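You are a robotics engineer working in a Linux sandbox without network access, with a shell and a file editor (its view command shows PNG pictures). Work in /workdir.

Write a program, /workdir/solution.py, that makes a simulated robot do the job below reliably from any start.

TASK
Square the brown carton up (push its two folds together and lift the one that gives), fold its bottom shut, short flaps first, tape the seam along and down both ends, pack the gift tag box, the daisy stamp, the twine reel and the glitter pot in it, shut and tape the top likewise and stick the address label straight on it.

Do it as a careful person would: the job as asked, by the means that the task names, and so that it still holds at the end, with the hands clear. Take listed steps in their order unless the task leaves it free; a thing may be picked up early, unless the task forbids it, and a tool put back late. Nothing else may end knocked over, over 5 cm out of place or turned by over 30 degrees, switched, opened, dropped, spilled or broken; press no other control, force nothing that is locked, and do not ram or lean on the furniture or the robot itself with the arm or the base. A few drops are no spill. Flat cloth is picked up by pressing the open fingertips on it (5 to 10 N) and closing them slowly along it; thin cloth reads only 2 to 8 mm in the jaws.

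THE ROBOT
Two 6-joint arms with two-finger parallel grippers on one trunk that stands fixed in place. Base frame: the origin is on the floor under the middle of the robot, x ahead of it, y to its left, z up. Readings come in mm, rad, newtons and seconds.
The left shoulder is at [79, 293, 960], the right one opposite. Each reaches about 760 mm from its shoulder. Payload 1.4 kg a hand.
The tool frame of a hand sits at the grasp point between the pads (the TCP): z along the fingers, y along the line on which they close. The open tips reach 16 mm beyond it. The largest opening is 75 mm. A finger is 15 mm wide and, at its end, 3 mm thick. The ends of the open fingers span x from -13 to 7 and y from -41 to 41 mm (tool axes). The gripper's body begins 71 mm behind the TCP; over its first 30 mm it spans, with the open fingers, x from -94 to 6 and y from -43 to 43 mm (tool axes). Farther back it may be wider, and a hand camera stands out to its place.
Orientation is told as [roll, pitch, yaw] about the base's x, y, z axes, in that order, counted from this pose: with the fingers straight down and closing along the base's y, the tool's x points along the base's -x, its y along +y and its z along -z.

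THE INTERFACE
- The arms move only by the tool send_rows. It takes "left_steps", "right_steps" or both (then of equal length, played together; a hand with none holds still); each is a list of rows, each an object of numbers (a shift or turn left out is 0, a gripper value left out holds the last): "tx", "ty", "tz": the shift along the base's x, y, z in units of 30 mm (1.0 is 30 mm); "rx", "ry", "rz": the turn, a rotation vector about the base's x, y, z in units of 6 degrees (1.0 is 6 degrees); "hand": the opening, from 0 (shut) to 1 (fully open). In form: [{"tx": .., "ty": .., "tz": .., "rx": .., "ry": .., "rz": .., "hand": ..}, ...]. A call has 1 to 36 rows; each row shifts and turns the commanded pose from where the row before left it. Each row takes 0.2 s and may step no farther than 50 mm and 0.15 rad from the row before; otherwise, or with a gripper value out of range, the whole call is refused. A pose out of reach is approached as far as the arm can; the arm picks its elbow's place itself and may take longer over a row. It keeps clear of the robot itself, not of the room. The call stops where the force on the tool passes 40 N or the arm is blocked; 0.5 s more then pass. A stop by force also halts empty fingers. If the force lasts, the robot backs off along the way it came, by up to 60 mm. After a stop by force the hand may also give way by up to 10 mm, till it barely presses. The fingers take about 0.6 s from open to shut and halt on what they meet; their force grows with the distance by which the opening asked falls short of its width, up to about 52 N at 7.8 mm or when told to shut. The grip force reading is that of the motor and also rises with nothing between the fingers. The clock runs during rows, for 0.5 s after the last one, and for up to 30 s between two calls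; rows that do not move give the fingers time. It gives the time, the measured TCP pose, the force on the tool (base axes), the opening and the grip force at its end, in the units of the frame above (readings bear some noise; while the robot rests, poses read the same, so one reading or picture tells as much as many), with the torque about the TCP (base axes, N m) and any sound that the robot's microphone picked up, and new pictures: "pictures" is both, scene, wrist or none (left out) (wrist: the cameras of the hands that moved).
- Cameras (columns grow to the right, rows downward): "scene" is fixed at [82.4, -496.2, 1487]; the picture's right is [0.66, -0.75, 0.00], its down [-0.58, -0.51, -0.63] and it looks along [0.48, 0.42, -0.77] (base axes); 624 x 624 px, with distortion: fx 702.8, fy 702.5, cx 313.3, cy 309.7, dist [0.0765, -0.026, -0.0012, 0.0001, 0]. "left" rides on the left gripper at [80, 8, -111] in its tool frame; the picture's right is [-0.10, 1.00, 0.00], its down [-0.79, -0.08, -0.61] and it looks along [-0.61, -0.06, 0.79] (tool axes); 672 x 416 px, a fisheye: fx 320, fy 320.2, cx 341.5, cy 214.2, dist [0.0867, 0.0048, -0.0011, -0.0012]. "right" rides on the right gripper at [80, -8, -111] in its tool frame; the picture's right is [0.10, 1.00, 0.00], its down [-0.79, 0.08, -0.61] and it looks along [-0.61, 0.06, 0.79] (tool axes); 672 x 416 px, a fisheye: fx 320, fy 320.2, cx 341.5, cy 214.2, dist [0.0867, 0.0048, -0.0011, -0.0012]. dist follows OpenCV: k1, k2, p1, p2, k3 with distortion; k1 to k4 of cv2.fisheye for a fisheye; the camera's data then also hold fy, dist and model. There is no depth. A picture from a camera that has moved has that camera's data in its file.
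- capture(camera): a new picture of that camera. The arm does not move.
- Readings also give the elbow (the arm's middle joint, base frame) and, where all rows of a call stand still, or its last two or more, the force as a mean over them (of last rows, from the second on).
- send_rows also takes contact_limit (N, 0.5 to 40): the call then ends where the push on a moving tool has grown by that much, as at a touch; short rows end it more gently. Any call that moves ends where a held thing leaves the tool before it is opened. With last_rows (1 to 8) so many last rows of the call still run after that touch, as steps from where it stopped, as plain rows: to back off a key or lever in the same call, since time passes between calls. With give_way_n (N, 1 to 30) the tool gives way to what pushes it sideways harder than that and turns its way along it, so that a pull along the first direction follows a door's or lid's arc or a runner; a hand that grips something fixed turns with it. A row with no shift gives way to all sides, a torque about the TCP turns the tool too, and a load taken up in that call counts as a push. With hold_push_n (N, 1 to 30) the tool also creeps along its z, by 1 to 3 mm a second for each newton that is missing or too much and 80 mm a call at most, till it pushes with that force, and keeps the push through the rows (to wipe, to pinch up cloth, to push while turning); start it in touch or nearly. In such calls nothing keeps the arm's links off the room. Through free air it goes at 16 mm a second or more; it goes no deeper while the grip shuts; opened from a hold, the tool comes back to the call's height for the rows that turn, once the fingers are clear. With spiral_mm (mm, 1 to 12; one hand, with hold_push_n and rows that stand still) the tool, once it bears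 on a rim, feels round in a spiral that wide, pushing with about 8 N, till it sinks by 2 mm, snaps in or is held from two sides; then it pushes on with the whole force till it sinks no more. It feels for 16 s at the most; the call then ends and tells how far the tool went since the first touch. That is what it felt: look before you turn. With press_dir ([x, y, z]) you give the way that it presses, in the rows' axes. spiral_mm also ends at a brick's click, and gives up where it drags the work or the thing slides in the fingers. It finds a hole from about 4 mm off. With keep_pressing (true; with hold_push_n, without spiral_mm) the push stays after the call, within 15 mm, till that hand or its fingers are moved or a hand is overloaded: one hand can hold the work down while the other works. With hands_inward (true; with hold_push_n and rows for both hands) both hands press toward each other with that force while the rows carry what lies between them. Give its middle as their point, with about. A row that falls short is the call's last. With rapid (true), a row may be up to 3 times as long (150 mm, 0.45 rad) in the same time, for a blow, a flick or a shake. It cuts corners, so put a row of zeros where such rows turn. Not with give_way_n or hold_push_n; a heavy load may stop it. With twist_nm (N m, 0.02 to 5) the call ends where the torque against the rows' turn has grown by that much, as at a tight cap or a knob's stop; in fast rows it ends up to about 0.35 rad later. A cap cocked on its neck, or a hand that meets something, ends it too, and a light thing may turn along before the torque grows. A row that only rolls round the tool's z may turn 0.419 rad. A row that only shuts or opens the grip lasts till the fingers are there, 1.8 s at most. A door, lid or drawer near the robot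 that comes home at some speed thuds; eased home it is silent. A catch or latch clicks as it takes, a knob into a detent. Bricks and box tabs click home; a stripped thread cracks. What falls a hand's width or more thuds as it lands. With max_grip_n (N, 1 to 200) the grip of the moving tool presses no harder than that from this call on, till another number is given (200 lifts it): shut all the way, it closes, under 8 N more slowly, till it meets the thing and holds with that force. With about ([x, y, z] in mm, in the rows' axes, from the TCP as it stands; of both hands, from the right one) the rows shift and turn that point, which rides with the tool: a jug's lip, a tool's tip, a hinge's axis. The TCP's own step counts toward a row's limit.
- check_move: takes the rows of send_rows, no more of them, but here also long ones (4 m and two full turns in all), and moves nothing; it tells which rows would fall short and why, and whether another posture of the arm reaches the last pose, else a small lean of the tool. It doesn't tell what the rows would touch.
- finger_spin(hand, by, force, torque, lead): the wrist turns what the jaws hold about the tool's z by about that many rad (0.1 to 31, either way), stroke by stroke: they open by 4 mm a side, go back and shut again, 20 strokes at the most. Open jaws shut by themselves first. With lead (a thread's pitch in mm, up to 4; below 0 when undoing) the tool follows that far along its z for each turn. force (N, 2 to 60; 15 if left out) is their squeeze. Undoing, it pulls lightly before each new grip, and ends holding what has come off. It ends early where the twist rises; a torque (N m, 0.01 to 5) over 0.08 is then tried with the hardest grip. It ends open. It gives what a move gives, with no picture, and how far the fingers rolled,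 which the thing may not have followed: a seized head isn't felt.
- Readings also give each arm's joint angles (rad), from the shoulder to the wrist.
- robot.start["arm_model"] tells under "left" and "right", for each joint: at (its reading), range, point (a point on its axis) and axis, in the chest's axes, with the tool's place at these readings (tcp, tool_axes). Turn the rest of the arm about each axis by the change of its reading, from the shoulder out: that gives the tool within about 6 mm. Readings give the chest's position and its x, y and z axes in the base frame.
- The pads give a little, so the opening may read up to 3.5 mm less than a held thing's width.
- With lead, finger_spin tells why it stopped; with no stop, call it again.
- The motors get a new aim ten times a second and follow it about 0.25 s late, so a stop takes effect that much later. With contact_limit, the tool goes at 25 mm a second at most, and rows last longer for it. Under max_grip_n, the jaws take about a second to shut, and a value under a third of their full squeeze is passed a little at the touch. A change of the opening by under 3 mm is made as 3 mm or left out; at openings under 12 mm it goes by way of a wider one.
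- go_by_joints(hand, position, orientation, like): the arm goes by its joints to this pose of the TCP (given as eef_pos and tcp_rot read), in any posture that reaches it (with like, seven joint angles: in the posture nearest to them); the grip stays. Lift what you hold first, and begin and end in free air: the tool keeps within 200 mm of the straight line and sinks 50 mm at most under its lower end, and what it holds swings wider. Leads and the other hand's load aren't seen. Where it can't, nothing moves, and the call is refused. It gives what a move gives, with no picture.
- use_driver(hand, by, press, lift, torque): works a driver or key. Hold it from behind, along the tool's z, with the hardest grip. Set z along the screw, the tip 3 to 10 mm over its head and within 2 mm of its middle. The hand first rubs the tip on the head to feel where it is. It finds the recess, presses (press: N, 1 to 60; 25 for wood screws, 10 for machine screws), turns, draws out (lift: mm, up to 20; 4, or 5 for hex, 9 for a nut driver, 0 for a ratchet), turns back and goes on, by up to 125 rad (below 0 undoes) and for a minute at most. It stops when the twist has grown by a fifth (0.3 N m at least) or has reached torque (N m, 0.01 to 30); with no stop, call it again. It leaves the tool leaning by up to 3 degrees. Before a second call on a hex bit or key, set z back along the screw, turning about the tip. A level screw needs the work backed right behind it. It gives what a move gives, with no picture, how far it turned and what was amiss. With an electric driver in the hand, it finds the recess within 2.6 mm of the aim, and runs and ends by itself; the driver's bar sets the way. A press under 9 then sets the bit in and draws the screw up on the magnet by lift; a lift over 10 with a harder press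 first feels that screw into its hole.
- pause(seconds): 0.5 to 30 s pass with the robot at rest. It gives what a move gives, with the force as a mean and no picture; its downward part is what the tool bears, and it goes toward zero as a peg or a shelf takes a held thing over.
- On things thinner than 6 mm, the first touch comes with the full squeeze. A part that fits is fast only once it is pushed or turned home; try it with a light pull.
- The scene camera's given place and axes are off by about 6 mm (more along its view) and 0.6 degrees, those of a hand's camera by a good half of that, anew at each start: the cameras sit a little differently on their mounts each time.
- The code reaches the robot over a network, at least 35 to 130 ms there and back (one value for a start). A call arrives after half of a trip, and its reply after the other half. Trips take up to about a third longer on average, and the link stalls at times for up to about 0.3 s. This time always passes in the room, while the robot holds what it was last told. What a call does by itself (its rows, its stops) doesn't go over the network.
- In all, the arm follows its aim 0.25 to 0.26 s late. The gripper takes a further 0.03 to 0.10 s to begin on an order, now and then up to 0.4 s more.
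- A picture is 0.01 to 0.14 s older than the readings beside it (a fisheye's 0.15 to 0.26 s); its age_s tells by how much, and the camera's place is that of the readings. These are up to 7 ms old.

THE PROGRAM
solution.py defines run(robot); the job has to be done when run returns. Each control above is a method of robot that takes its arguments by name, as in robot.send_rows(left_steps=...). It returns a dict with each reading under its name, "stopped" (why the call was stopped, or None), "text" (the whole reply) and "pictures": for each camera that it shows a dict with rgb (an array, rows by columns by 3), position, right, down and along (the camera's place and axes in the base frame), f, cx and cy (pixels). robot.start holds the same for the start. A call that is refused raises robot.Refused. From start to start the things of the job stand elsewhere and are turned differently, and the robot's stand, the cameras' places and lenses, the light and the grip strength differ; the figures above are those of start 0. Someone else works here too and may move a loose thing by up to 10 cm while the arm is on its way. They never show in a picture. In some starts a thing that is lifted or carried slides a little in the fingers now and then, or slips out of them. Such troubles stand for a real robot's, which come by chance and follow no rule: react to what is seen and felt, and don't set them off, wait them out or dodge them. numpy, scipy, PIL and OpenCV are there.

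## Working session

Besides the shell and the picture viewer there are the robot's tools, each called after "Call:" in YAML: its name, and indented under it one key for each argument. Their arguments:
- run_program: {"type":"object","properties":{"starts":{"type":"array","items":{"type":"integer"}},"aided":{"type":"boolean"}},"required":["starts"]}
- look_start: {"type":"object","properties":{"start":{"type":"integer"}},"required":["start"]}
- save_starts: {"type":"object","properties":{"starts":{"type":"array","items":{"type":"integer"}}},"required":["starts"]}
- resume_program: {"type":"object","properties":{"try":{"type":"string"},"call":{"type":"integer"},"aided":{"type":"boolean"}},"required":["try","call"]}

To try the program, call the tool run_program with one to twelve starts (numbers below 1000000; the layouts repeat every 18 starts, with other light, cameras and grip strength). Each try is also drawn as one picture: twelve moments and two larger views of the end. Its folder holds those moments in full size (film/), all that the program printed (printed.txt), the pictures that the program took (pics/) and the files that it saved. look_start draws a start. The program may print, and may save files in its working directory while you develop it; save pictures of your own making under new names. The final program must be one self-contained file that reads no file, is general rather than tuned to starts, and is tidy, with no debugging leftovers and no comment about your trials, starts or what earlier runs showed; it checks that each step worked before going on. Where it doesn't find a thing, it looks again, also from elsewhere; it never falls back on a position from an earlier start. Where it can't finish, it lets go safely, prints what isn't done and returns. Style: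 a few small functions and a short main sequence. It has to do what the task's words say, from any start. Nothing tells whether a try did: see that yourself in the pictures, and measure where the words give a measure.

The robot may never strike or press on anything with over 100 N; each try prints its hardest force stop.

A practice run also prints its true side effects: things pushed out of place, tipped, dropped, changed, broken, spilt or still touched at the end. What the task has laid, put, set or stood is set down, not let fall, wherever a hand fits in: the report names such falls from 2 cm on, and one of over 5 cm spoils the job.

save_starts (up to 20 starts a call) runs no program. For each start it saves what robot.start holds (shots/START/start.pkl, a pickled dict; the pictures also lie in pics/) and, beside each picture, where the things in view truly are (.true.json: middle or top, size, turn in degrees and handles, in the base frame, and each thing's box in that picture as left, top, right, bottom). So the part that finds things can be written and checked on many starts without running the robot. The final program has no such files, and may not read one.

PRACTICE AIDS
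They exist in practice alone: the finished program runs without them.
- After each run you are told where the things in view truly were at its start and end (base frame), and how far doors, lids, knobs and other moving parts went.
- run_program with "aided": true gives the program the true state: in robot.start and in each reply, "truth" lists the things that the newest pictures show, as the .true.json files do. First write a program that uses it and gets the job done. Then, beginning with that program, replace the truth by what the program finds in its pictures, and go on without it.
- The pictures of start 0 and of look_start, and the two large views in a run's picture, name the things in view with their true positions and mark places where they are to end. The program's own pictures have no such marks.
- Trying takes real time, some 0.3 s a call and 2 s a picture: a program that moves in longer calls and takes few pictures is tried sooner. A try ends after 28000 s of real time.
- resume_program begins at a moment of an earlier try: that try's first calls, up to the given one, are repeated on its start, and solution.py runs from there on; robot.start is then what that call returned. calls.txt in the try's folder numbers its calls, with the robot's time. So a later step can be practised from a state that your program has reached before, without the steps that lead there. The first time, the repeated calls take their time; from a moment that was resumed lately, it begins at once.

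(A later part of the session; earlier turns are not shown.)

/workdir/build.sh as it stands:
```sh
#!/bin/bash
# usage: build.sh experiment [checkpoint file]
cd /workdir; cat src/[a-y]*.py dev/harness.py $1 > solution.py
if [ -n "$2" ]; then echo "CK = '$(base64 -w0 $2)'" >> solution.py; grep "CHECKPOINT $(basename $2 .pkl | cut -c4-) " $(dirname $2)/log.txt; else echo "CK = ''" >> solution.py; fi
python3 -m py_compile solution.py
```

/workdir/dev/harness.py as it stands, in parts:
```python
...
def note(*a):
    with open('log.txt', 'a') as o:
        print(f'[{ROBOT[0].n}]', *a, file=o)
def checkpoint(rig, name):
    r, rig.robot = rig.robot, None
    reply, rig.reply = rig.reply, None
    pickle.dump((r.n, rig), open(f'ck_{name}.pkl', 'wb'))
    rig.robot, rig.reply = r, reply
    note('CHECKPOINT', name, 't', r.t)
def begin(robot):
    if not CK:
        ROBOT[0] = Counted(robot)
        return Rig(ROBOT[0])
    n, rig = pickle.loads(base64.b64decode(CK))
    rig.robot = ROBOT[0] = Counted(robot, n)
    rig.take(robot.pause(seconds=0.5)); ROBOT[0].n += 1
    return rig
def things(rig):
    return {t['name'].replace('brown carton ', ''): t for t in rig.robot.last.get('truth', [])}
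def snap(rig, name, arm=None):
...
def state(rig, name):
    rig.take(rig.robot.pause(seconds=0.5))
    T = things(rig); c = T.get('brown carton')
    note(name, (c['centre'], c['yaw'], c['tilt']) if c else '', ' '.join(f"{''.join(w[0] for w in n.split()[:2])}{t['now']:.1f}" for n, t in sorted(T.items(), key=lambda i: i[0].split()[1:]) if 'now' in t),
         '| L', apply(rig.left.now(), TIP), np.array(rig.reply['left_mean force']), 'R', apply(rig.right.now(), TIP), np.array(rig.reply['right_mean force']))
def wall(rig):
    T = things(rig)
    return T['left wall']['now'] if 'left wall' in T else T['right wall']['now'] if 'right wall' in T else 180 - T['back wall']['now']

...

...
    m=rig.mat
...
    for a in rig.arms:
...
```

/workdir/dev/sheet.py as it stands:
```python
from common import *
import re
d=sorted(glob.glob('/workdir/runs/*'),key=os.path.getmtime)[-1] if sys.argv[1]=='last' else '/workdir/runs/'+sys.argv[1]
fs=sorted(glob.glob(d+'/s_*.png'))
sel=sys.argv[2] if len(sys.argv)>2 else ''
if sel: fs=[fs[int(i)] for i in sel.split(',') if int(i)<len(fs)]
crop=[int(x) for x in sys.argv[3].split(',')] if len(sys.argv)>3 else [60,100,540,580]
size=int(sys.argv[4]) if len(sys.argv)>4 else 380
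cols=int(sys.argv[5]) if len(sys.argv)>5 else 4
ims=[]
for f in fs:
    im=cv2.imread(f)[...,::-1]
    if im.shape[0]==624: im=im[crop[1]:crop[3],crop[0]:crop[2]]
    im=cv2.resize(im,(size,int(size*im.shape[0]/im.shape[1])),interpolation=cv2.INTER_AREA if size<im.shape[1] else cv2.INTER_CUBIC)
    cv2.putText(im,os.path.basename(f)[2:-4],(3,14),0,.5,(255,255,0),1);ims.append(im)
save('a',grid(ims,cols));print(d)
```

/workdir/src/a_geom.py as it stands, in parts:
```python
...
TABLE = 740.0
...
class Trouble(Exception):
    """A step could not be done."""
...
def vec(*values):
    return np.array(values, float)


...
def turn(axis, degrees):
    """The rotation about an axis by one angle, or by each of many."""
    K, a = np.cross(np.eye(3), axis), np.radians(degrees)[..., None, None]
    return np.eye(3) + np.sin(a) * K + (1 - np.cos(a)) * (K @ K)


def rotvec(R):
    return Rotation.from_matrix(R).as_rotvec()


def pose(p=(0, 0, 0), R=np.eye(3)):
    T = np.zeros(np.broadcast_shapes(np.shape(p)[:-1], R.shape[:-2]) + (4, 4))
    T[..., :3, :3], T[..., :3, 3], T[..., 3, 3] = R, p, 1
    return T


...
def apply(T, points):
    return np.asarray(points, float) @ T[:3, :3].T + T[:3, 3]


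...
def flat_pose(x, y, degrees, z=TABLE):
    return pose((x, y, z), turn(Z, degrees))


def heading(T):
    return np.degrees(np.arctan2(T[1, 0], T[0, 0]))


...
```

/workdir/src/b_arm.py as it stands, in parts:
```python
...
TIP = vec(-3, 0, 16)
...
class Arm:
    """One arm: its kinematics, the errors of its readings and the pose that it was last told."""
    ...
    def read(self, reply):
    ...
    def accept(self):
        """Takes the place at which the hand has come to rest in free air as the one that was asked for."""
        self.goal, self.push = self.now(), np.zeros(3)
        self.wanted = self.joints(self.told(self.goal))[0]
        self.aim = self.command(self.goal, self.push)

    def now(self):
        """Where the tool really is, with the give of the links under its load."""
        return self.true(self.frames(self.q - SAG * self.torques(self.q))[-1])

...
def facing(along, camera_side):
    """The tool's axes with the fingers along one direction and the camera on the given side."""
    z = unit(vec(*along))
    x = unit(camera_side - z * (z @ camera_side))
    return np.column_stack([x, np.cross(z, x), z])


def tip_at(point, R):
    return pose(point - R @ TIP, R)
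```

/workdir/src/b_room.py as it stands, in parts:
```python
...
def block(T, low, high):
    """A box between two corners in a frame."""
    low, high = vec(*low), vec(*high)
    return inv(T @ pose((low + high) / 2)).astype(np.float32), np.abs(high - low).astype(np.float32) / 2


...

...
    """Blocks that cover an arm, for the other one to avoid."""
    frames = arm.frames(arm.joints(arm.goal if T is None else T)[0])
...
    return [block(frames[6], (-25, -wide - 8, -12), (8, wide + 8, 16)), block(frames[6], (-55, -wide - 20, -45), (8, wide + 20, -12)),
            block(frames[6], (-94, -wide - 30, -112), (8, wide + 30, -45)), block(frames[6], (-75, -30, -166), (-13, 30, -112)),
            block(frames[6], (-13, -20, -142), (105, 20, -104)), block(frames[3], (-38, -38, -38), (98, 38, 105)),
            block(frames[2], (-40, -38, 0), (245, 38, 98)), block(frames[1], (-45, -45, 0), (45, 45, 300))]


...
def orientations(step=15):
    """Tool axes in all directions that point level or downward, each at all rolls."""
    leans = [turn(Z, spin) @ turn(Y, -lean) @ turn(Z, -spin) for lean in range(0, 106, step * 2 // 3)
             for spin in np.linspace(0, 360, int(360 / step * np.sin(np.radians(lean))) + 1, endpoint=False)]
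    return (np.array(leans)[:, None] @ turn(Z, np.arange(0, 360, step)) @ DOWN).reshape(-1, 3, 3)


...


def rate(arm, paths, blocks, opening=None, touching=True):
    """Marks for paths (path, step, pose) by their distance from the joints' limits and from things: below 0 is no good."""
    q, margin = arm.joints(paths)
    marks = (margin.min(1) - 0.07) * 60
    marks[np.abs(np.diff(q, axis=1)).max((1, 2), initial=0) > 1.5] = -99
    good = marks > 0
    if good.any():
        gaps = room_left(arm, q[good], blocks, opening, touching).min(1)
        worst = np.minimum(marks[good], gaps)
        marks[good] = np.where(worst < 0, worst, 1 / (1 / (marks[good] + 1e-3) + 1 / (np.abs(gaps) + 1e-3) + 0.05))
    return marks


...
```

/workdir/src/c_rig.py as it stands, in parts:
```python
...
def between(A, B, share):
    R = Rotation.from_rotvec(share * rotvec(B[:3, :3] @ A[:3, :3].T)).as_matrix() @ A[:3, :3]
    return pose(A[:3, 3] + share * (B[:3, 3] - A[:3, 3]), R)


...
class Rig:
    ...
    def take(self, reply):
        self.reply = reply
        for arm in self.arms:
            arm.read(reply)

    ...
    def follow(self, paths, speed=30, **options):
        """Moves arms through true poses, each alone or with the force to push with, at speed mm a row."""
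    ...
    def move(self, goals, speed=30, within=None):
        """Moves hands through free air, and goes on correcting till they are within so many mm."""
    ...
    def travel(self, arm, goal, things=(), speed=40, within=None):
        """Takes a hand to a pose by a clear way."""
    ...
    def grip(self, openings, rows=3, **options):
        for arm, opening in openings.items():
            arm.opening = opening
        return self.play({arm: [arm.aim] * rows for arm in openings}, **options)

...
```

View /workdir/v/a.png

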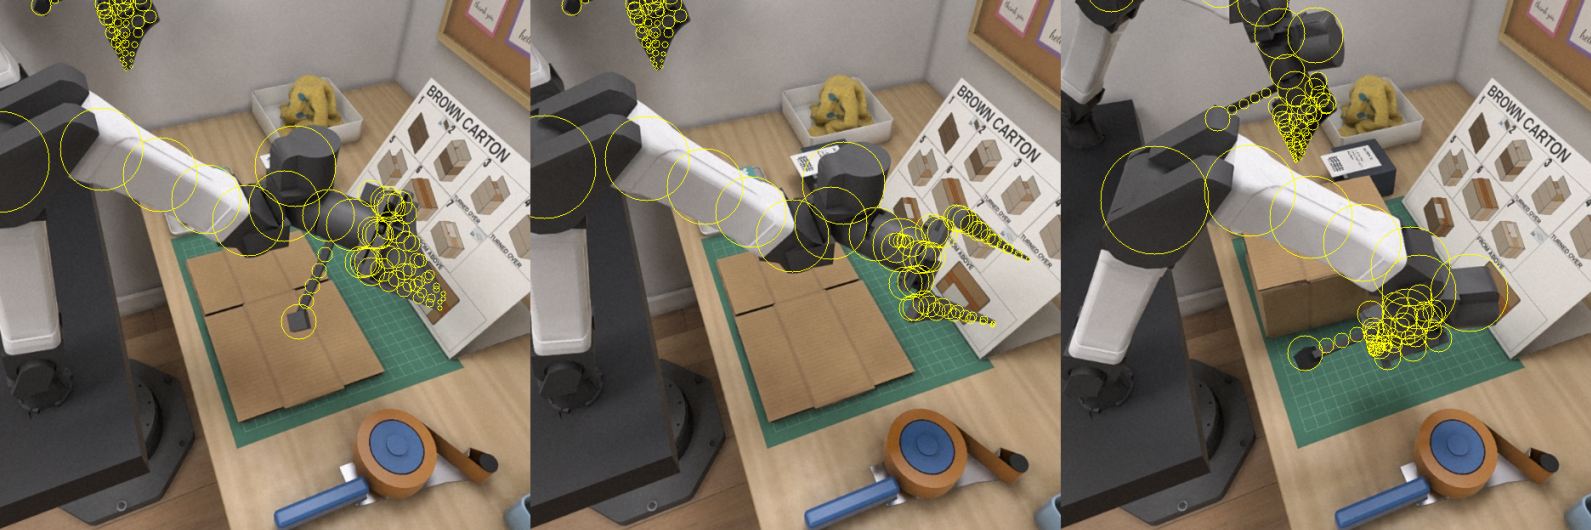

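```bash
cd /workdir && cat > src/f_carton.py <<'EOF'


# ---------------------------------------------------------------- the carton

HALF = vec(78.5, 108.5, 51)
BOARD, FLAP = 3.5, 76.0


class Carton:
    """The squared carton. Its frame sits in the middle: x across the seam, y along it, z to the end that is worked on."""

    def __init__(self, T):
        self.T = T
        self.folds = {(end, kind): 0.0 for end in (1, -1) for kind in ("short", "long")}

    def swap_ends(self):
        self.T = self.T @ pose(R=turn(Y, 180))
        self.folds = {(-end, kind): angle for (end, kind), angle in self.folds.items()}

    def flap(self, end, kind, side, angle):
        """A flap's frame in the carton's: x along its crease, y out of its outer face, z to its free edge."""
        out, reach, height = (Y, HALF[1], HALF[2] - 4) if kind == "short" else (X, HALF[0], HALF[2])
        axes = np.column_stack([np.cross(side * out, end * Z), side * out, end * Z])
        return pose(side * out * (reach - BOARD / 2) + end * height * Z, axes @ turn(X, angle))

    def blocks(self, T=None, folds=None, hollow=False):
        T, parts = self.T if T is None else T, []
        for (end, kind), angle in {**self.folds, **(folds or {})}.items():
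            wide = HALF[0 if kind == "short" else 1] - 5
            parts += [block(T @ self.flap(end, kind, side, angle), (-wide, -2, 0), (wide, 2, FLAP)) for side in (1, -1)]
        if not hollow:
            return parts + [block(T, -HALF, HALF)]
        return parts + [block(T, side * HALF, side * (HALF * (2 * axis - 1) - BOARD * axis)) for axis in (X, Y) for side in (1, -1)]

    def depth(self, T):
        """How far the carton reaches below its middle in a pose."""
        ends = [end * (HALF[2] + max(FLAP * np.cos(np.radians(self.folds[end, "long"])), 2)) for end in (1, -1)]
        return np.abs(T[2, :2]) @ HALF[:2] + max(-T[2, 2] * z for z in ends)


def choose(rig, arm, paths, things, opening, cost=0):
    """The best of many paths for a hand at work."""
    room = [part for group in rig.room.values() for part in group]
    marks = rate(arm, paths, room + list(things), opening)
    best = np.argmax(np.where(marks > 0, 100 + marks - cost, marks))
    note("choose", arm.side, (marks > 0).sum(), "of", len(marks), "mark", marks[best].round(1), "along", paths[best, 0, :3, 2] * 100, "cam", paths[best, 0, :3, 0] * 100)
    if marks[best] <= 0:
        raise Trouble(f"the {arm.side} hand cannot get at its work")
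    return paths[best]


def choose_pair(rig, paths, things, opening, middle, costs=(0, 0)):
    """Paths for both hands, the right one keeping to its side of a frame's x-z plane."""
    fence = block(middle, (-300, -5, 60), (300, 300, 600))
    right = choose(rig, rig.right, paths[1], [*things, fence], opening, costs[1])
    left = choose(rig, rig.left, paths[0], [*things, *arm_blocks(rig.right, right, opening)], opening, costs[0])
    return {rig.left: left, rig.right: right}


def carry(rig, carton, goal, squeeze=8):
    """Takes the carton between the open fingertips of both hands by its end walls and sets it down in another pose."""
    stages = [between(carton.T, goal, share) for share in (0, 0, 0.15, 0.3, 0.5, 0.7, 0.85, 1, 1)]
    for k, T in enumerate(stages):
        T[2, 3] = TABLE + carton.depth(T) + (22 if 0 < k < len(stages) - 1 else 0)
    stages = np.array([stages[0], *stages, stages[-1]])
    gaps = vec(22, *[0] * (len(stages) - 2), 22)
    paths = []
    for side in (1, -1):
        grips = np.array([turn(Y, spin) @ turn(X, 90 * side) @ turn(Y, lean) for spin in range(0, 360, 10) for lean in range(-70, 71, 7)])
        edges = np.where(grips[:, 1, 0, None] * side > 0, (-10, 0, 16), (5, 0, 16))
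        hands = pose(-np.einsum("nij,nj->ni", grips, edges), grips)
        paths.append(stages @ pose(side * (HALF[1] + gaps[:, None]) * Y) @ hands[:, None])
    plans = choose_pair(rig, paths, carton.blocks(stages), 1, pose(stages[:, :3, 3], flat_pose(0, 0, heading(goal))[:3, :3]))
    rig.grip({arm: 1 for arm in plans})
    for arm, plan in plans.items():
        rig.travel(arm, plan[0], carton.blocks(), within=2)
    pushed = {arm: [(T, arm.sign * squeeze * B[:3, 1]) for T, B in zip(plan, stages)] for arm, plan in plans.items()}
    rig.follow({arm: [plan[1], pushed[arm][1]] for arm, plan in plans.items()}, speed=8)
    state(rig, "squeezed")
    rig.follow({arm: path[2:6] for arm, path in pushed.items()}, speed=14)
    snap(rig, "mid")
    rig.follow({arm: path[6:-2] for arm, path in pushed.items()}, speed=14)
    rig.follow({arm: [(T, push - Z) for T, push in path[-2:-1]] for arm, path in pushed.items()}, speed=6)
    state(rig, "down")
    rig.follow({arm: plan[-2:] for arm, plan in plans.items()}, speed=8)
    for arm in plans:
        arm.accept()
    carton.T = stages[-1]


def fold(rig, carton, kind, to):
    """Sweeps two opposite flaps of the upper end over to an angle, a fingertip on each."""
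    angles = np.r_[0, np.linspace(0, to, 9), to - 30, to - 60]
    spots = vec([0, 22, 50], *[[0, 4, 50]] * 10, [0, 30, 50])
    paths = []
    for side in (1, -1):
        frames = carton.T @ carton.flap(1, kind, side if kind == "short" else -side, angles)
        tips = (frames @ pose(spots))[:, :3, 3] + (kind == "long") * 22 * side * carton.T[:3, 1]
        tips[-1] = tips[-2] + 40 * Z
        paths.append(tip_at(tips, ORIENTATIONS[:, None]))
    plans = choose_pair(rig, paths, carton.blocks(folds={(1, kind): angles}, hollow=True), 0, carton.T)
    rig.grip({arm: 0 for arm in plans})
    for arm, plan in plans.items():
        rig.travel(arm, plan[0], carton.blocks(), within=2)
    rig.follow({arm: plan[1:5] for arm, plan in plans.items()}, speed=10)
    snap(rig, "folding")
    rig.follow({arm: plan[5:10] for arm, plan in plans.items()}, speed=10)
    snap(rig, "folded")
    rig.follow({arm: plan[10:] for arm, plan in plans.items()}, speed=14)
    for arm in plans:
        arm.accept()
    carton.folds[1, kind] = to - 50
EOF
python3 - <<'EOF'
s=open('/workdir/src/b_room.py').read()
s=s.replace('''def arm_blocks(arm, T=None):''','''def arm_blocks(arm, T=None, opening=None):''').replace("wide = 37.5 * arm.opening","wide = 37.5 * (arm.opening if opening is None else opening)")
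s=s.replace('''def rate(arm''','''ORIENTATIONS = orientations()


def rate(arm''')
open('/workdir/src/b_room.py','w').write(s)
s=open('/workdir/dev/harness.py').read()
s+='''
OFFSET=vec(-9,-2,0)
def furnish_dev(rig):
    m=rig.mat
    rig.room=dict(table=[block(m,(-245,-900,-200),(500,640,0))],wall=[block(m,(-1500,630,-700),(700,900,1500))],
      trunk=[block(np.eye(4),(-300,-400,0),(150,400,900))],
      leaflet=[block(m@pose((160,0,0),turn(Y,42)),(0,-230,0),(150,230,360))],
      feeder=[block(flat_pose(596,103,0),(-85,-62,0),(62,62,78))],tray=[block(flat_pose(371,123,0),(-92,-92,0),(92,92,40))],
      cloth=[block(m,(70,400,0),(330,630,130))],bin=[block(m,(130,-700,0),(400,-430,100))],
      gun=[block(flat_pose(446,-527,0),(-155,-30,0),(-20,0,48)),block(flat_pose(446,-527,0),(-30,-62,0),(155,67,58))])
def upgrade(rig):
    fresh=Arm('left')
    for a in rig.arms:
        for k,v in fresh.__dict__.items(): a.__dict__.setdefault(k,v)
def true_carton(rig):
    """Frame from the truth: x from the back wall to the front wall."""
    T=things(rig); return {k:vec(*T[k]['centre'])+OFFSET for k in ('brown carton','back wall','left wall','right wall') if k in T}
'''
open('/workdir/dev/harness.py','w').write(s)
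EOF
cat > dev/e1.py <<'EOF'

def run(robot):
    rig=begin(robot); upgrade(rig); furnish_dev(rig)
    L,R=rig.arms
    L.accept();R.accept()
    carton=Carton(flat_pose(422-9,-134-2,-3,TABLE+78.5)@pose(R=turn(Y,-90)))
    carry(rig,carton,flat_pose(420,-110,0))
    snap(rig,'stood'); note(true_carton(rig))
    rig.carton=carton
    checkpoint(rig,'stood')
    fold(rig,carton,'short',138)
    snap(rig,'shorts'); note(true_carton(rig))
    checkpoint(rig,'shorts')
    fold(rig,carton,'long',90)
    snap(rig,'longs'); note(true_carton(rig))
    checkpoint(rig,'longs')
EOF
./build.sh dev/e1.py runs/014_start16/ck_square.pkl
```

```text
[164] CHECKPOINT square t 231.0
```

Call:
resume_program:
  try: "runs/014_start16"
  call: 164
  aided: true

```text
start 16: the program crashed; ended at 258 s after 13 calls; force stops 0; side effects: none; picture: runs/017_start16/film.png
truly, at the start (base frame, mm): brown carton middle [425.0, -140.0, 742.0], turned -90.0 degrees; gift tag box middle [422.0, 160.0, 758.0], turned -90.0 degrees; brown carton inside top [380.0, -140.0, 818.0], turned -90.0 degrees; daisy stamp middle [338.0, 83.0, 756.0], turned -90.0 degrees; twine reel middle [338.0, 167.0, 761.0], turned -90.0 degrees; glitter pot middle [422.0, 75.0, 761.0], turned -90.0 degrees; address label middle [579.0, 105.0, 815.0], turned -90.0 degrees; brown carton left bottom flap middle [340.0, -110.0, 748.0], turned to 0.0 degrees (shut 90.0, open 0.0); brown carton front bottom flap middle [336.0, -140.0, 742.0], turned to 0.0 degrees (shut 90.0, open 0.0); picking tray middle [380.0, 125.0, 746.0], turned -90.0 degrees; brown carton left wall middle [425.0, -110.0, 748.0], turned to 2.0 degrees (shut 90.0, open 0.0); brown carton back bottom flap middle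 [336.0, -290.0, 751.0], turned to 0.0 degrees (shut 90.0, open 0.0); brown carton left top flap middle [510.0, -110.0, 748.0], turned to 0.0 degrees (shut 90.0, open 0.0); brown carton back wall middle [425.0, -290.0, 751.0], turned to 178.0 degrees (shut 90.0, open 0.0); brown carton front top flap middle [514.0, -140.0, 742.0], turned to 0.0 degrees (shut 90.0, open 0.0); brown carton right bottom flap middle [340.0, -320.0, 744.0], turned to -0.0 degrees (shut 90.0, open 0.0)
truly, at the end (base frame, mm): brown carton middle [311.0, -44.0, 757.0], turned -85.0 degrees; gift tag box middle [422.0, 165.0, 758.0], turned -91.0 degrees; brown carton inside top [268.0, -58.0, 833.0], turned -85.0 degrees; daisy stamp middle [338.0, 84.0, 756.0], turned -89.0 degrees; twine reel middle [337.0, 168.0, 761.0], turned -89.0 degrees; glitter pot middle [409.0, 111.0, 761.0], turned -117.0 degrees; address label middle [579.0, 105.0, 815.0], turned -90.0 degrees; brown carton left top flap middle [391.0, 13.0, 825.0], turned to 0.2 degrees (shut 90.0, open 0.0); brown carton right top flap middle [411.0, -196.0, 792.0], turned to 0.0 degrees (shut 90.0, open 0.0); brown carton back top flap middle [410.0, -147.0, 861.0], turned to 0.2 degrees (shut 90.0, open 0.0); brown carton front top flap middle [400.0, -36.0, 757.0], turned to 1.1 degrees (shut 90.0, open 0.0); brown carton left wall middle [307.0, 5.0, 825.0], turned to 50.1 degrees (shut 90.0, open 0.0); brown carton right wall middle [326.0, -204.0, 792.0], turned to 50.1 degrees (shut 90.0, open 0.0); brown carton back wall middle [322.0, -155.0, 861.0], turned to 129.9 degrees (shut 90.0, open 0.0); picking tray middle [380.0, 127.0, 746.0], turned -89.0 degrees; label feeder middle [605.0, 105.0, 777.0], turned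 -90.0 degrees
truly, parts that move: brown carton left bottom flap turns from 90 (shut) to 0 (open) degrees: 0 at the start, 0 to 0 on the way, 0 at the end; brown carton front bottom flap turns from 90 (shut) to 0 (open) degrees: 0 at the start, 0 to 0.2 on the way, 0.2 at the end; brown carton left wall turns from 90 (shut) to 0 (open) degrees: 2 at the start, 2 to 135 on the way, 50.1 at the end; brown carton back bottom flap turns from 90 (shut) to 0 (open) degrees: 0 at the start, 0 to 0 on the way, 0 at the end; brown carton left top flap turns from 90 (shut) to 0 (open) degrees: 0 at the start, -2 to 0.9 on the way, 0.2 at the end; brown carton back wall turns from 90 (shut) to 0 (open) degrees: 178 at the start, 45 to 178 on the way, 129.9 at the end; brown carton front top flap turns from 90 (shut) to 0 (open) degrees: 0 at the start, 0 to 1.1 on the way, 1.1 at the end; brown carton right bottom flap turns from 90 (shut) to 0 (open) degrees: -0 at the start, -0 to 1.6 on the way, 0.9 at the end
Traceback (most recent call last):
  File "solution.py", line 903, in run
    fold(rig,carton,'short',138)
    ~~~~^^^^^^^^^^^^^^^^^^^^^^^^
  File "solution.py", line 793, in fold
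    plans = choose_pair(rig, paths, carton.blocks(folds={(1, kind): angles}, hollow=True), 0, carton.T)
  File "solution.py", line 747, in choose_pair
    right = choose(rig, rig.right, paths[1], [*things, fence], opening, costs[1])
  File "solution.py", line 740, in choose
    raise Trouble(f"the {arm.side} hand cannot get at its work")
job.Trouble: the right hand cannot get at its work
```

```bash
cd /workdir && d=$(ls -dt runs/* | head -1); cut -c1-250 $d/log.txt; cd dev; python3 sheet.py last
```

```text
[165] choose right 3 of 756 mark 1.5 along [ 74.3  61.8 -25.8] cam [-57.6  78.6  22.4]
[165] choose left 1 of 756 mark 0.5 along [ 39.6 -84.1 -36.9] cam [ 65.7  54.  -52.7]
[170] squeezed ([421.0, -132.0, 742.0], -93.0, 0) rb-0.0 lb0.0 bb0.0 lt0.9 rt-0.0 rw88.9 lw88.9 bw91.1 | L [422.6 -23.2 813. ] [-2.1 10.6  1.9] R [ 409.5 -250.   816.7] [-1.1 -9.  -0.7]
[172] mid ([379.0, -49.0, 803.0], -88.0, 22) rb-0 bb0 lb0 rt-0 lt1 bt0 rw44 lw44 bw136 | L [414.7 -31.9 916.5] [-5.6  3.1 -1.3] R [ 408.1 -221.3  910.8] [-4.2 -0.7 -0.7]
[172] OUT OF REACH right -0.049393470725199506 [ 438.8 -205.7  914.5] [-0.1  0.9 -0.3  1.6  0.8  1.3]
[173] OUT OF REACH right -0.016117018266629257 [ 437.4 -205.8  904.5] [-0.1  0.9 -0.3  1.6  0.8  1.3]
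[175] down ([330.0, -15.0, 850.0], -77.0, 55) rb1.6 bb0.0 lb0.0 lt-2.0 rt-0.0 bt0.1 rw31.5 lw31.5 bw148.5 | L [412.8 -21.9 881.5] [0.7 0.4 3.1] R [ 418.1 -205.3  872.9] [ 0.  -1.5  1.6]
[175] OUT OF REACH right -0.013905623528982058 [ 438.4 -253.9  881.4] [-0.2  0.9 -0.3  1.5  0.6  1.3]
[177] stood ([311.0, -44.0, 757.0], -85.0, 8) rb1 lb0 lt0 rt0 bt0 lw50 rw50 bw130 | L [415.   23.7 861.1] [ 5.  -1.  -0.5] R [ 417.9 -246.5  866.5] [-3.2  3.2 -0.2]
[177] {'brown carton': array([302., -46., 757.]), 'back wall': array([ 312., -157.,  861.]), 'left wall': array([298.,   3., 825.]), 'right wall': array([ 317., -206.,  792.])}
[177] CHECKPOINT stood t 257.7
[177] choose right 0 of 4296 mark -0.0 along [ -6.3  76.3 -64.3] cam [52.4 57.3 63. ]
/workdir/runs/017_start16
```

View /workdir/v/a.png

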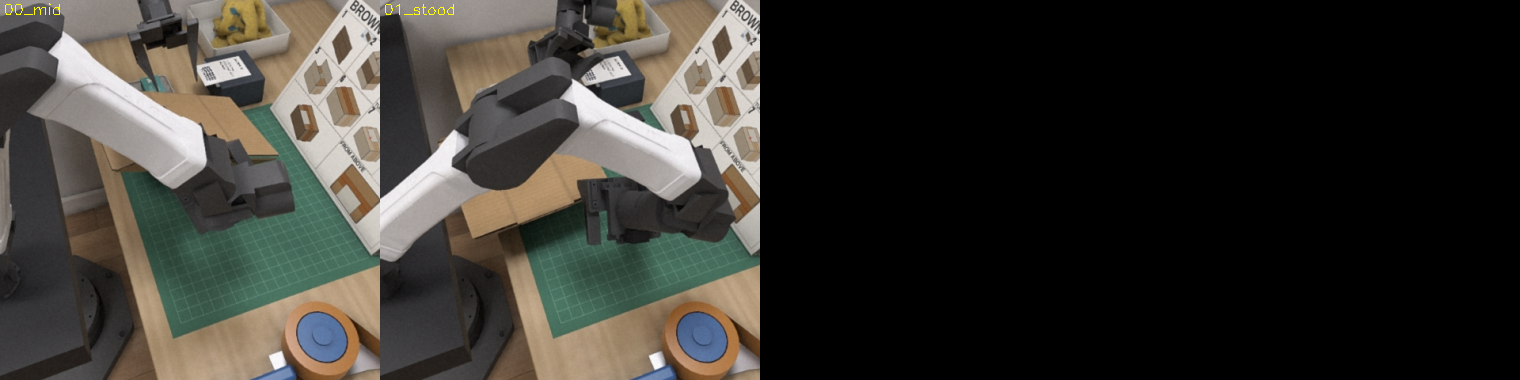

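View /workdir/runs/017_start16/film.png

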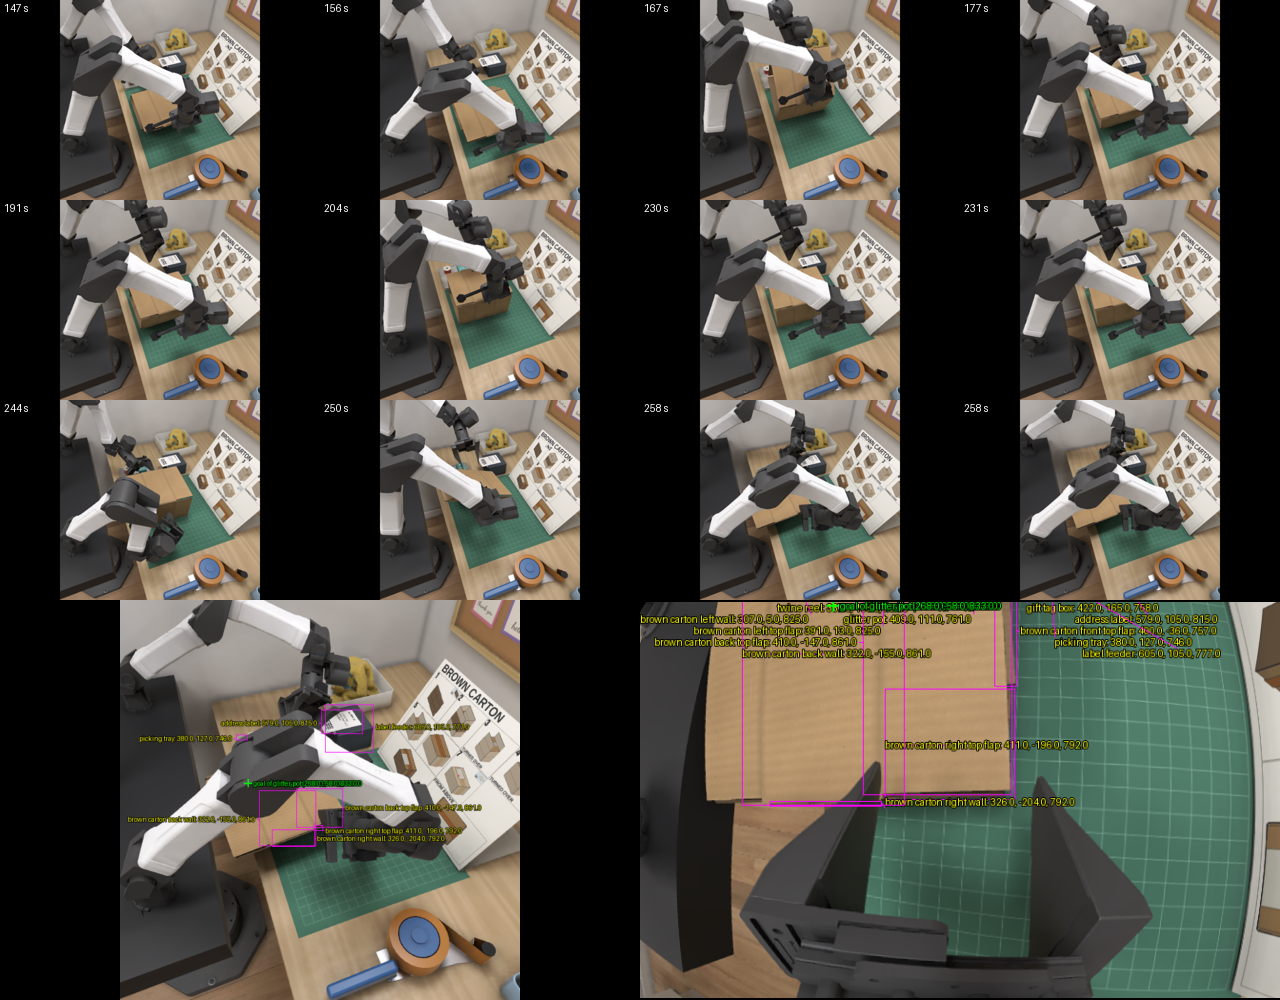

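```bash
cd /workdir && cat > dev/e1.py <<'EOF'

def run(robot):
    rig=begin(robot); upgrade(rig); furnish_dev(rig)
    L,R=rig.arms
    L.accept();R.accept()
    carton=Carton(flat_pose(422-9,-134-2,-3,TABLE+78.5)@pose(R=turn(Y,-90)))
    goal=flat_pose(380,-110,0)
    stages = [between(carton.T, goal, share) for share in (0, 0, 0.08,0.15,0.22, 0.3,0.4, 0.5,0.6, 0.7)]
    for k, T in enumerate(stages):
        T[2, 3] = TABLE + carton.depth(T) + (22 if 0 < k else 0)
    stages = np.array([stages[0], *stages])
    gaps = vec(22, *[0] * (len(stages) - 1))
    paths = []
    for side in (1, -1):
        grips = np.array([turn(Y, spin) @ turn(X, 90 * side) @ turn(Y, lean) for spin in range(0, 360, 10) for lean in range(-70, 71, 7)])
        edges = np.where(grips[:, 1, 0, None] * side > 0, (-10, 0, 16), (5, 0, 16))
        hands = pose(-np.einsum("nij,nj->ni", grips, edges), grips)
        paths.append(stages @ pose(side * (HALF[1] + gaps[:, None]) * Y) @ hands[:, None])
    plans = choose_pair(rig, paths, carton.blocks(stages), 1, pose(stages[:, :3, 3], flat_pose(0, 0, heading(goal))[:3, :3]))
    rig.grip({arm: 1 for arm in plans})
    for arm, plan in plans.items():
        rig.travel(arm, plan[0], carton.blocks(), within=2)
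    pushed = {arm: [(T, arm.sign * 5 * B[:3, 1]) for T, B in zip(plan, stages)] for arm, plan in plans.items()}
    rig.follow({arm: [plan[1], pushed[arm][1]] for arm, plan in plans.items()}, speed=8)
    snap(rig,'sq');snap(rig,'L',L);snap(rig,'R',R)
    for k in range(2,len(stages)):
        rig.follow({arm: path[k:k+1] for arm, path in pushed.items()}, speed=10)
        snap(rig,f'k{k}')
        note('   want',apply(stages[k],(-76.7,0,0))-OFFSET,[apply(p[k],TIP) for p in plans.values()],[np.degrees(rotvec(a.now()[:3,:3]@p[k][:3,:3].T)) for a,p in plans.items()])
        if k==2:
            rig.robot.pause(seconds=5);state(rig,'wait')
        if abs(wall(rig)-90)>25: break
EOF
./build.sh dev/e1.py runs/014_start16/ck_square.pkl
```

```text
[164] CHECKPOINT square t 231.0
```

Call:
resume_program:
  try: "runs/014_start16"
  call: 164
  aided: true

```text
start 16: the program ran to its end; ended at 261 s after 21 calls; force stops 0; side effects: carton right is still touched; carton left is still touched; picture: runs/018_start16/film.png
truly, at the start (base frame, mm): brown carton middle [425.0, -140.0, 742.0], turned -90.0 degrees; gift tag box middle [422.0, 160.0, 758.0], turned -90.0 degrees; brown carton inside top [380.0, -140.0, 818.0], turned -90.0 degrees; daisy stamp middle [338.0, 83.0, 756.0], turned -90.0 degrees; twine reel middle [338.0, 167.0, 761.0], turned -90.0 degrees; glitter pot middle [422.0, 75.0, 761.0], turned -90.0 degrees; address label middle [579.0, 105.0, 815.0], turned -90.0 degrees; brown carton left bottom flap middle [340.0, -110.0, 748.0], turned to 0.0 degrees (shut 90.0, open 0.0); brown carton front bottom flap middle [336.0, -140.0, 742.0], turned to 0.0 degrees (shut 90.0, open 0.0); picking tray middle [380.0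, 125.0, 746.0], turned -90.0 degrees; brown carton left wall middle [425.0, -110.0, 748.0], turned to 2.0 degrees (shut 90.0, open 0.0); brown carton back bottom flap middle [336.0, -290.0, 751.0], turned to 0.0 degrees (shut 90.0, open 0.0); brown carton left top flap middle [510.0, -110.0, 748.0], turned to 0.0 degrees (shut 90.0, open 0.0); brown carton back wall middle [425.0, -290.0, 751.0], turned to 178.0 degrees (shut 90.0, open 0.0); brown carton front top flap middle [514.0, -140.0, 742.0], turned to 0.0 degrees (shut 90.0, open 0.0); brown carton right bottom flap middle [340.0, -320.0, 744.0], turned to -0.0 degrees (shut 90.0, open 0.0)
truly, at the end (base frame, mm): brown carton middle [413.0, -77.0, 750.0], turned -92.0 degrees; gift tag box middle [422.0, 160.0, 758.0], turned -90.0 degrees; daisy stamp middle [338.0, 83.0, 756.0], turned -90.0 degrees; twine reel middle [338.0, 167.0, 761.0], turned -90.0 degrees; glitter pot middle [422.0, 75.0, 761.0], turned -90.0 degrees; address label middle [579.0, 105.0, 815.0], turned -90.0 degrees; brown carton right wall middle [412.0, -215.0, 823.0], turned to 64.0 degrees (shut 90.0, open 0.0); brown carton left wall middle [419.0, -1.0, 818.0], turned to 64.0 degrees (shut 90.0, open 0.0); brown carton right bottom flap middle [327.0, -212.0, 827.0], turned to -0.0 degrees (shut 90.0, open 0.0); brown carton back wall middle [418.0, -139.0, 891.0], turned to 116.0 degrees (shut 90.0, open 0.0); brown carton left top flap middle [504.0, -5.0, 814.0], turned to 0.9 degrees (shut 90.0, open 0.0); brown carton left bottom flap middle [334.0, 2.0, 823.0], turned to 0.0 degrees (shut 90.0, open 0.0); brown carton right top flap middle [497.0, -217.0, 818.0], turned to -0.0 degrees (shut 90.0, open 0.0); brown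 carton back bottom flap middle [329.0, -136.0, 895.0], turned to 0.0 degrees (shut 90.0, open 0.0); brown carton back top flap middle [507.0, -142.0, 886.0], turned to 0.1 degrees (shut 90.0, open 0.0); brown carton front top flap middle [502.0, -80.0, 746.0], turned to 0.4 degrees (shut 90.0, open 0.0)
truly, parts that move: brown carton left bottom flap turns from 90 (shut) to 0 (open) degrees: 0 at the start, 0 to 0 on the way, 0 at the end; brown carton front bottom flap turns from 90 (shut) to 0 (open) degrees: 0 at the start, 0 to 0.2 on the way, 0.2 at the end; brown carton left wall turns from 90 (shut) to 0 (open) degrees: 2 at the start, 2 to 89.2 on the way, 64 at the end; brown carton back bottom flap turns from 90 (shut) to 0 (open) degrees: 0 at the start, 0 to 0 on the way, 0 at the end; brown carton left top flap turns from 90 (shut) to 0 (open) degrees: 0 at the start, 0 to 0.9 on the way, 0.9 at the end; brown carton back wall turns from 90 (shut) to 0 (open) degrees: 178 at the start, 90.8 to 178 on the way, 116 at the end; brown carton front top flap turns from 90 (shut) to 0 (open) degrees: 0 at the start, 0 to 0.4 on the way, 0.4 at the end; brown carton right bottom flap turns from 90 (shut) to 0 (open) degrees: -0 at the start, -0 to -0 on the way, -0 at the end
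```

```bash
cd /workdir && d=$(ls -dt runs/* | head -1); sed 's/ [lrbf][bt]-\?[0-9.]\+//g; s/array//g' $d/log.txt | cut -c1-250; cd dev; python3 sheet.py last
```

```text
[165] choose right 9 of 756 mark 3.8 along [ 61.8  71.2 -33.5] cam [-60.8  70.2  37.2]
[165] choose left 4 of 756 mark 0.9 along [ 15.3 -82.8 -53.9] cam [ 31.   55.8 -77. ]
[171] sq ([421.0, -133.0, 742.0], -93.0, 0) rw88 lw88 bw92 | L [423.2 -25.1 817.2] [-3.9  8.   0.8] R [ 409.  -250.2  815.6] [ 0.9 -6.6 -0.3]
[173] L ([421.0, -133.0, 742.0], -93.0, 0) rw88 lw88 bw92 | L [423.2 -25.1 817.2] [-3.1  7.8  1.3] R [ 408.9 -250.3  814.8] [ 0.5 -6.5  0.5]
[175] R ([421.0, -133.0, 742.0], -93.0, 0) rw88 lw88 bw92 | L [423.2 -25.1 817.2] [-3.1  6.5  0.9] R [ 408.9 -250.3  814.8] [ 0.5 -6.3 -0.8]
[177] k2 ([421.0, -133.0, 742.0], -93.0, 0) lw88 rw88 bw92 | L [422.6 -24.8 837.3] [ 0.5  6.3 -2.8] R [ 409.5 -250.5  838.1] [ 1.2 -6.  -4.4]
[177]    want [ 422.  -134.   763.8] [([420.8, -23.7, 835.1]), ([ 412.2, -250. ,  837.5])] [([-0.6, -1. , -0.2]), ([0.6, 0.4, 0.1])]
[179] wait ([421.0, -133.0, 742.0], -93.0, 0) rw88.5 lw88.5 bw91.5 | L [422.9 -25.  837.6] [ 0.3  5.8 -2.2] R [ 409.7 -250.6  837.8] [ 1.  -6.  -2.7]
[181] k3 ([421.0, -132.0, 742.0], -93.0, 0) lw89 rw89 bw91 | L [419.  -22.6 850.5] [-2.3  4.9 -0.7] R [ 408.  -248.3  852.8] [-0.4 -5.  -4.3]
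[181]    want [ 409.7 -131.7  780. ] [([417.1, -21.6, 850.2]), ([ 409.5, -247.9,  852.9])] [([-0.2, -0.8, -0. ]), ([ 0.3, -0.2,  0.2])]
[183] k4 ([421.0, -120.0, 742.0], -92.0, 0) lw84 rw84 bw96 | L [415.6 -22.7 865.2] [-2.2  4.7 -0.6] R [ 406.6 -245.1  865.9] [ 3.5 -7.5 -3.1]
[183]    want [ 399.1 -129.7  794. ] [([413.8, -19.8, 862.3]), ([ 407.2, -246.1,  865.1])] [([-0.5, -1.3, -0.4]), ([ 0.2, -0.5,  0.7])]
[185] k5 ([413.0, -77.0, 750.0], -92.0, 3) rw64 lw64 bw116 | L [410.6 -30.1 887. ] [-4.9  2.2 -0.7] R [ 399.9 -237.5  875. ] [ 3.2 -4.6 -4.2]
[185]    want [ 388.8 -127.7  807.5] [([410.5, -17.9, 873.1]), ([ 404.8, -244.2,  876. ])] [([-2.6, -2.4, -2.1]), ([0.9, 0.4, 1.6])]
/workdir/runs/018_start16
```

View /workdir/v/a.png

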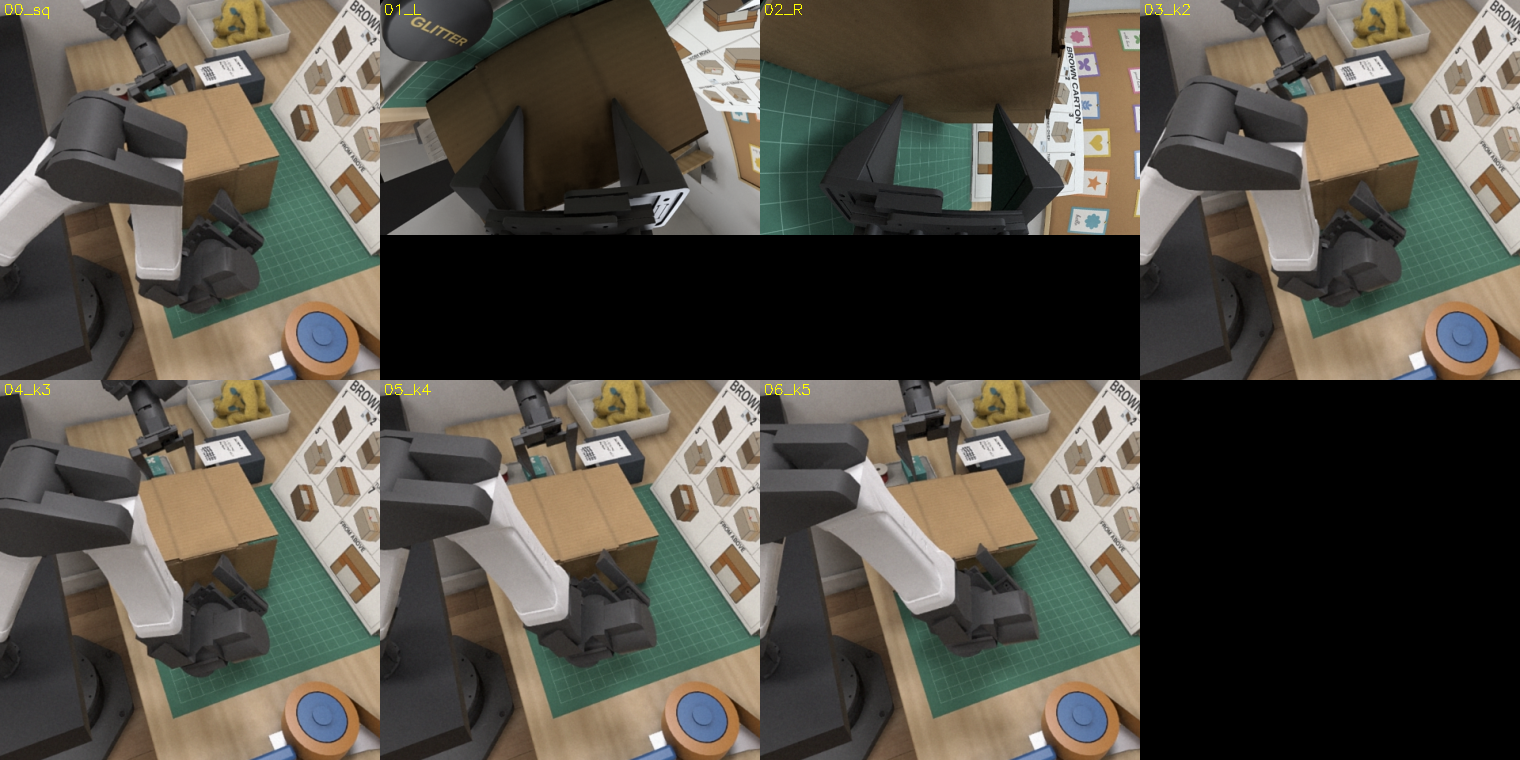

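```bash
cd /workdir && cat > dev/e1.py <<'EOF'

def run(robot):
    rig=begin(robot); upgrade(rig); furnish_dev(rig)
    L,R=rig.arms
    L.accept();R.accept()
    rig.grip({L:0,R:0})
    C=flat_pose(416,-142,0); P=lambda *p: apply(C,p)
    RL=facing((0.5,-0.5,-1),-X)
    rig.travel(L,tip_at(P(0,60,40),RL)); rig.follow({L:[(tip_at(P(0,60,9),RL),-20*Z)]},speed=10)
    def mean(): rig.take(rig.robot.pause(seconds=1)); return np.array(rig.reply['right_mean force'])
    for name,RR in (('tip',facing((0.1,0,-1),-X)),('edge',facing((0.7,0,-1),-X)),('side',facing((0.7,0,-1),Y))):
        rig.travel(R,tip_at(P(0,-160,40),RR))
        for N,z in ((0,30),(8,12),(16,12)):
            out=[]
            rig.follow({R:[(tip_at(P(0,-160,z),RR),-N*Z)]},speed=10)
            for y in (-90,-200):
                rig.follow({R:[(tip_at(P(0,y,z),RR),-N*Z)]},speed=8); out+= [mean(),apply(R.now(),TIP)-P(0,y,z)]
            note(name,N,*out)
        rig.move({R:tip_at(P(0,-160,40),RR)})
    state(rig,'end')
EOF
./build.sh dev/e1.py runs/012_start16/ck_cal.pkl
```

```text
[56] CHECKPOINT cal t 74.8
```

Call:
resume_program:
  try: "runs/012_start16"
  call: 56
  aided: true

```text
start 16: the program ran to its end; ended at 196 s after 56 calls; force stops 0; side effects: carton left is still touched; picture: runs/019_start16/film.png
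truly, at the start (base frame, mm): brown carton middle [425.0, -140.0, 742.0], turned -90.0 degrees; gift tag box middle [422.0, 160.0, 758.0], turned -90.0 degrees; brown carton inside top [380.0, -140.0, 818.0], turned -90.0 degrees; daisy stamp middle [338.0, 83.0, 756.0], turned -90.0 degrees; twine reel middle [338.0, 167.0, 761.0], turned -90.0 degrees; glitter pot middle [422.0, 75.0, 761.0], turned -90.0 degrees; address label middle [579.0, 105.0, 815.0], turned -90.0 degrees; brown carton left bottom flap middle [340.0, -110.0, 748.0], turned to 0.0 degrees (shut 90.0, open 0.0); brown carton front bottom flap middle [336.0, -140.0, 742.0], turned to 0.0 degrees (shut 90.0, open 0.0); picking tray middle [380.0, 125.0, 746.0], turned -90.0 degrees; brown carton left wall middle [425.0, -110.0, 748.0], turned to 2.0 degrees (shut 90.0, open 0.0); brown carton back bottom flap middle [336.0, -290.0, 751.0], turned to 0.0 degrees (shut 90.0, open 0.0); brown carton left top flap middle [510.0, -110.0, 748.0], turned to 0.0 degrees (shut 90.0, open 0.0); brown carton back wall middle [425.0, -290.0, 751.0], turned to 178.0 degrees (shut 90.0, open 0.0); brown carton front top flap middle [514.0, -140.0, 742.0], turned to 0.0 degrees (shut 90.0, open 0.0); brown carton right bottom flap middle [340.0, -320.0, 744.0], turned to -0.0 degrees (shut 90.0, open 0.0)
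truly, at the end (base frame, mm): brown carton middle [432.0, -140.0, 742.0], turned -87.0 degrees; gift tag box middle [422.0, 160.0, 758.0], turned -90.0 degrees; brown carton inside top [387.0, -142.0, 818.0], turned -87.0 degrees; daisy stamp middle [338.0, 83.0, 756.0], turned -90.0 degrees; twine reel middle [338.0, 167.0, 761.0], turned -90.0 degrees; glitter pot middle [422.0, 75.0, 761.0], turned -90.0 degrees; address label middle [579.0, 105.0, 815.0], turned -90.0 degrees; brown carton back wall middle [438.0, -290.0, 751.0], turned to 178.0 degrees (shut 90.0, open 0.0); brown carton left wall middle [430.0, -110.0, 748.0], turned to 2.0 degrees (shut 90.0, open 0.0); brown carton right wall middle [440.0, -320.0, 744.0], turned to 2.0 degrees (shut 90.0, open 0.0); brown carton back bottom flap middle [350.0, -294.0, 751.0], turned to 0.0 degrees (shut 90.0, open 0.0); brown carton right bottom flap middle [355.0, -324.0, 744.0], turned to 0.1 degrees (shut 90.0, open 0.0); brown carton left bottom flap middle [346.0, -114.0, 748.0], turned to 0.0 degrees (shut 90.0, open 0.0); brown carton front bottom flap middle [343.0, -144.0, 742.0], turned to 0.2 degrees (shut 90.0, open 0.0); brown carton left top flap middle [515.0, -106.0, 748.0], turned to 0.0 degrees (shut 90.0, open 0.0); brown carton back top flap middle [527.0, -286.0, 751.0], turned to 0.0 degrees (shut 90.0, open 0.0)
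truly, parts that move: brown carton left bottom flap turns from 90 (shut) to 0 (open) degrees: 0 at the start, 0 to 0 on the way, 0 at the end; brown carton front bottom flap turns from 90 (shut) to 0 (open) degrees: 0 at the start, 0 to 0.2 on the way, 0.2 at the end; brown carton left wall turns from 90 (shut) to 0 (open) degrees: 2 at the start, 2 to 2 on the way, 2 at the end; brown carton back bottom flap turns from 90 (shut) to 0 (open) degrees: 0 at the start, 0 to 0 on the way, 0 at the end; brown carton left top flap turns from 90 (shut) to 0 (open) degrees: 0 at the start, 0 to 0 on the way, 0 at the end; brown carton back wall turns from 90 (shut) to 0 (open) degrees: 178 at the start, 178 to 178 on the way, 178 at the end; brown carton front top flap turns from 90 (shut) to 0 (open) degrees: 0 at the start, 0 to 0 on the way, 0 at the end; brown carton right bottom flap turns from 90 (shut) to 0 (open) degrees: -0 at the start, -0 to 0.1 on the way, 0.1 at the end
```

```bash
cd /workdir && cat > lg.sh <<'EOF'
#!/bin/bash
d=$(ls -dt /workdir/runs/* | head -1); echo $d
if [ "$1" = f ]; then sed 's/array//g' $d/log.txt; else sed 's/ [lrbf][bt]-\?[0-9.]\+//g; s/array//g' $d/log.txt; fi | sed 's/  */ /g; s/\[ /[/g; s/\.0,/,/g' | cut -c1-260
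EOF
chmod +x lg.sh; ./lg.sh
```

```text
/workdir/runs/019_start16
[66] tip 0 [-3.7 -1.1 0.4] [-1.4 0.1 -0.9] [-3. 1.1 0.8] [-1.7 0.1 -0.6]
[71] tip 8 [-2.8 -7.8 9.7] [-2.6 -45.4 2.2] [-3.1 7.3 9.1] [-1.9 38. 2.3]
[76] tip 16 [-1.9 -11.4 17.5] [-2. -64.6 2.6] [-2.1 6.9 18.1] [-1.7 38.1 2.9]
[83] edge 0 [-2.5 -1.5 1.1] [0.2 -0.4 1.3] [-2. 1.2 1.2] [-0.9 0.3 1. ]
[88] edge 8 [-3.2 -9.8 12.6] [-3.4 -62. 7.5] [-5.9 7.5 16.1] [-3.7 40.5 6.4]
[93] edge 16 [-3.4 -11.2 21.9] [-3.2 -62.7 8.1] [-5.3 7.7 23.8] [-3.4 41.1 7.4]
[100] side 0 [-2.1 -0.6 1. ] [0.9 0.4 1.4] [-2.1 1.4 1.2] [0.3 0.8 -0.1]
[105] side 8 [-3.2 -8.2 11.1] [9. -46.1 4.2] [-0.9 6.7 8. ] [-5.1 31.6 2.4]
[110] side 16 [-14.3 -13.2 30.7] [-4.8 -71. 1.6] [0.1 9.1 15. ] [-1.7 33.1 3.7]
[112] end ([432, -140, 742.0], -87, 0) bw178.0 lw2.0 rw2.0 | L [401.8 -71.1 745.4] [-2.3 3.1 27.3] R [415.5 -301.9 779.4] [0.9 -0.7 -1.8]
```

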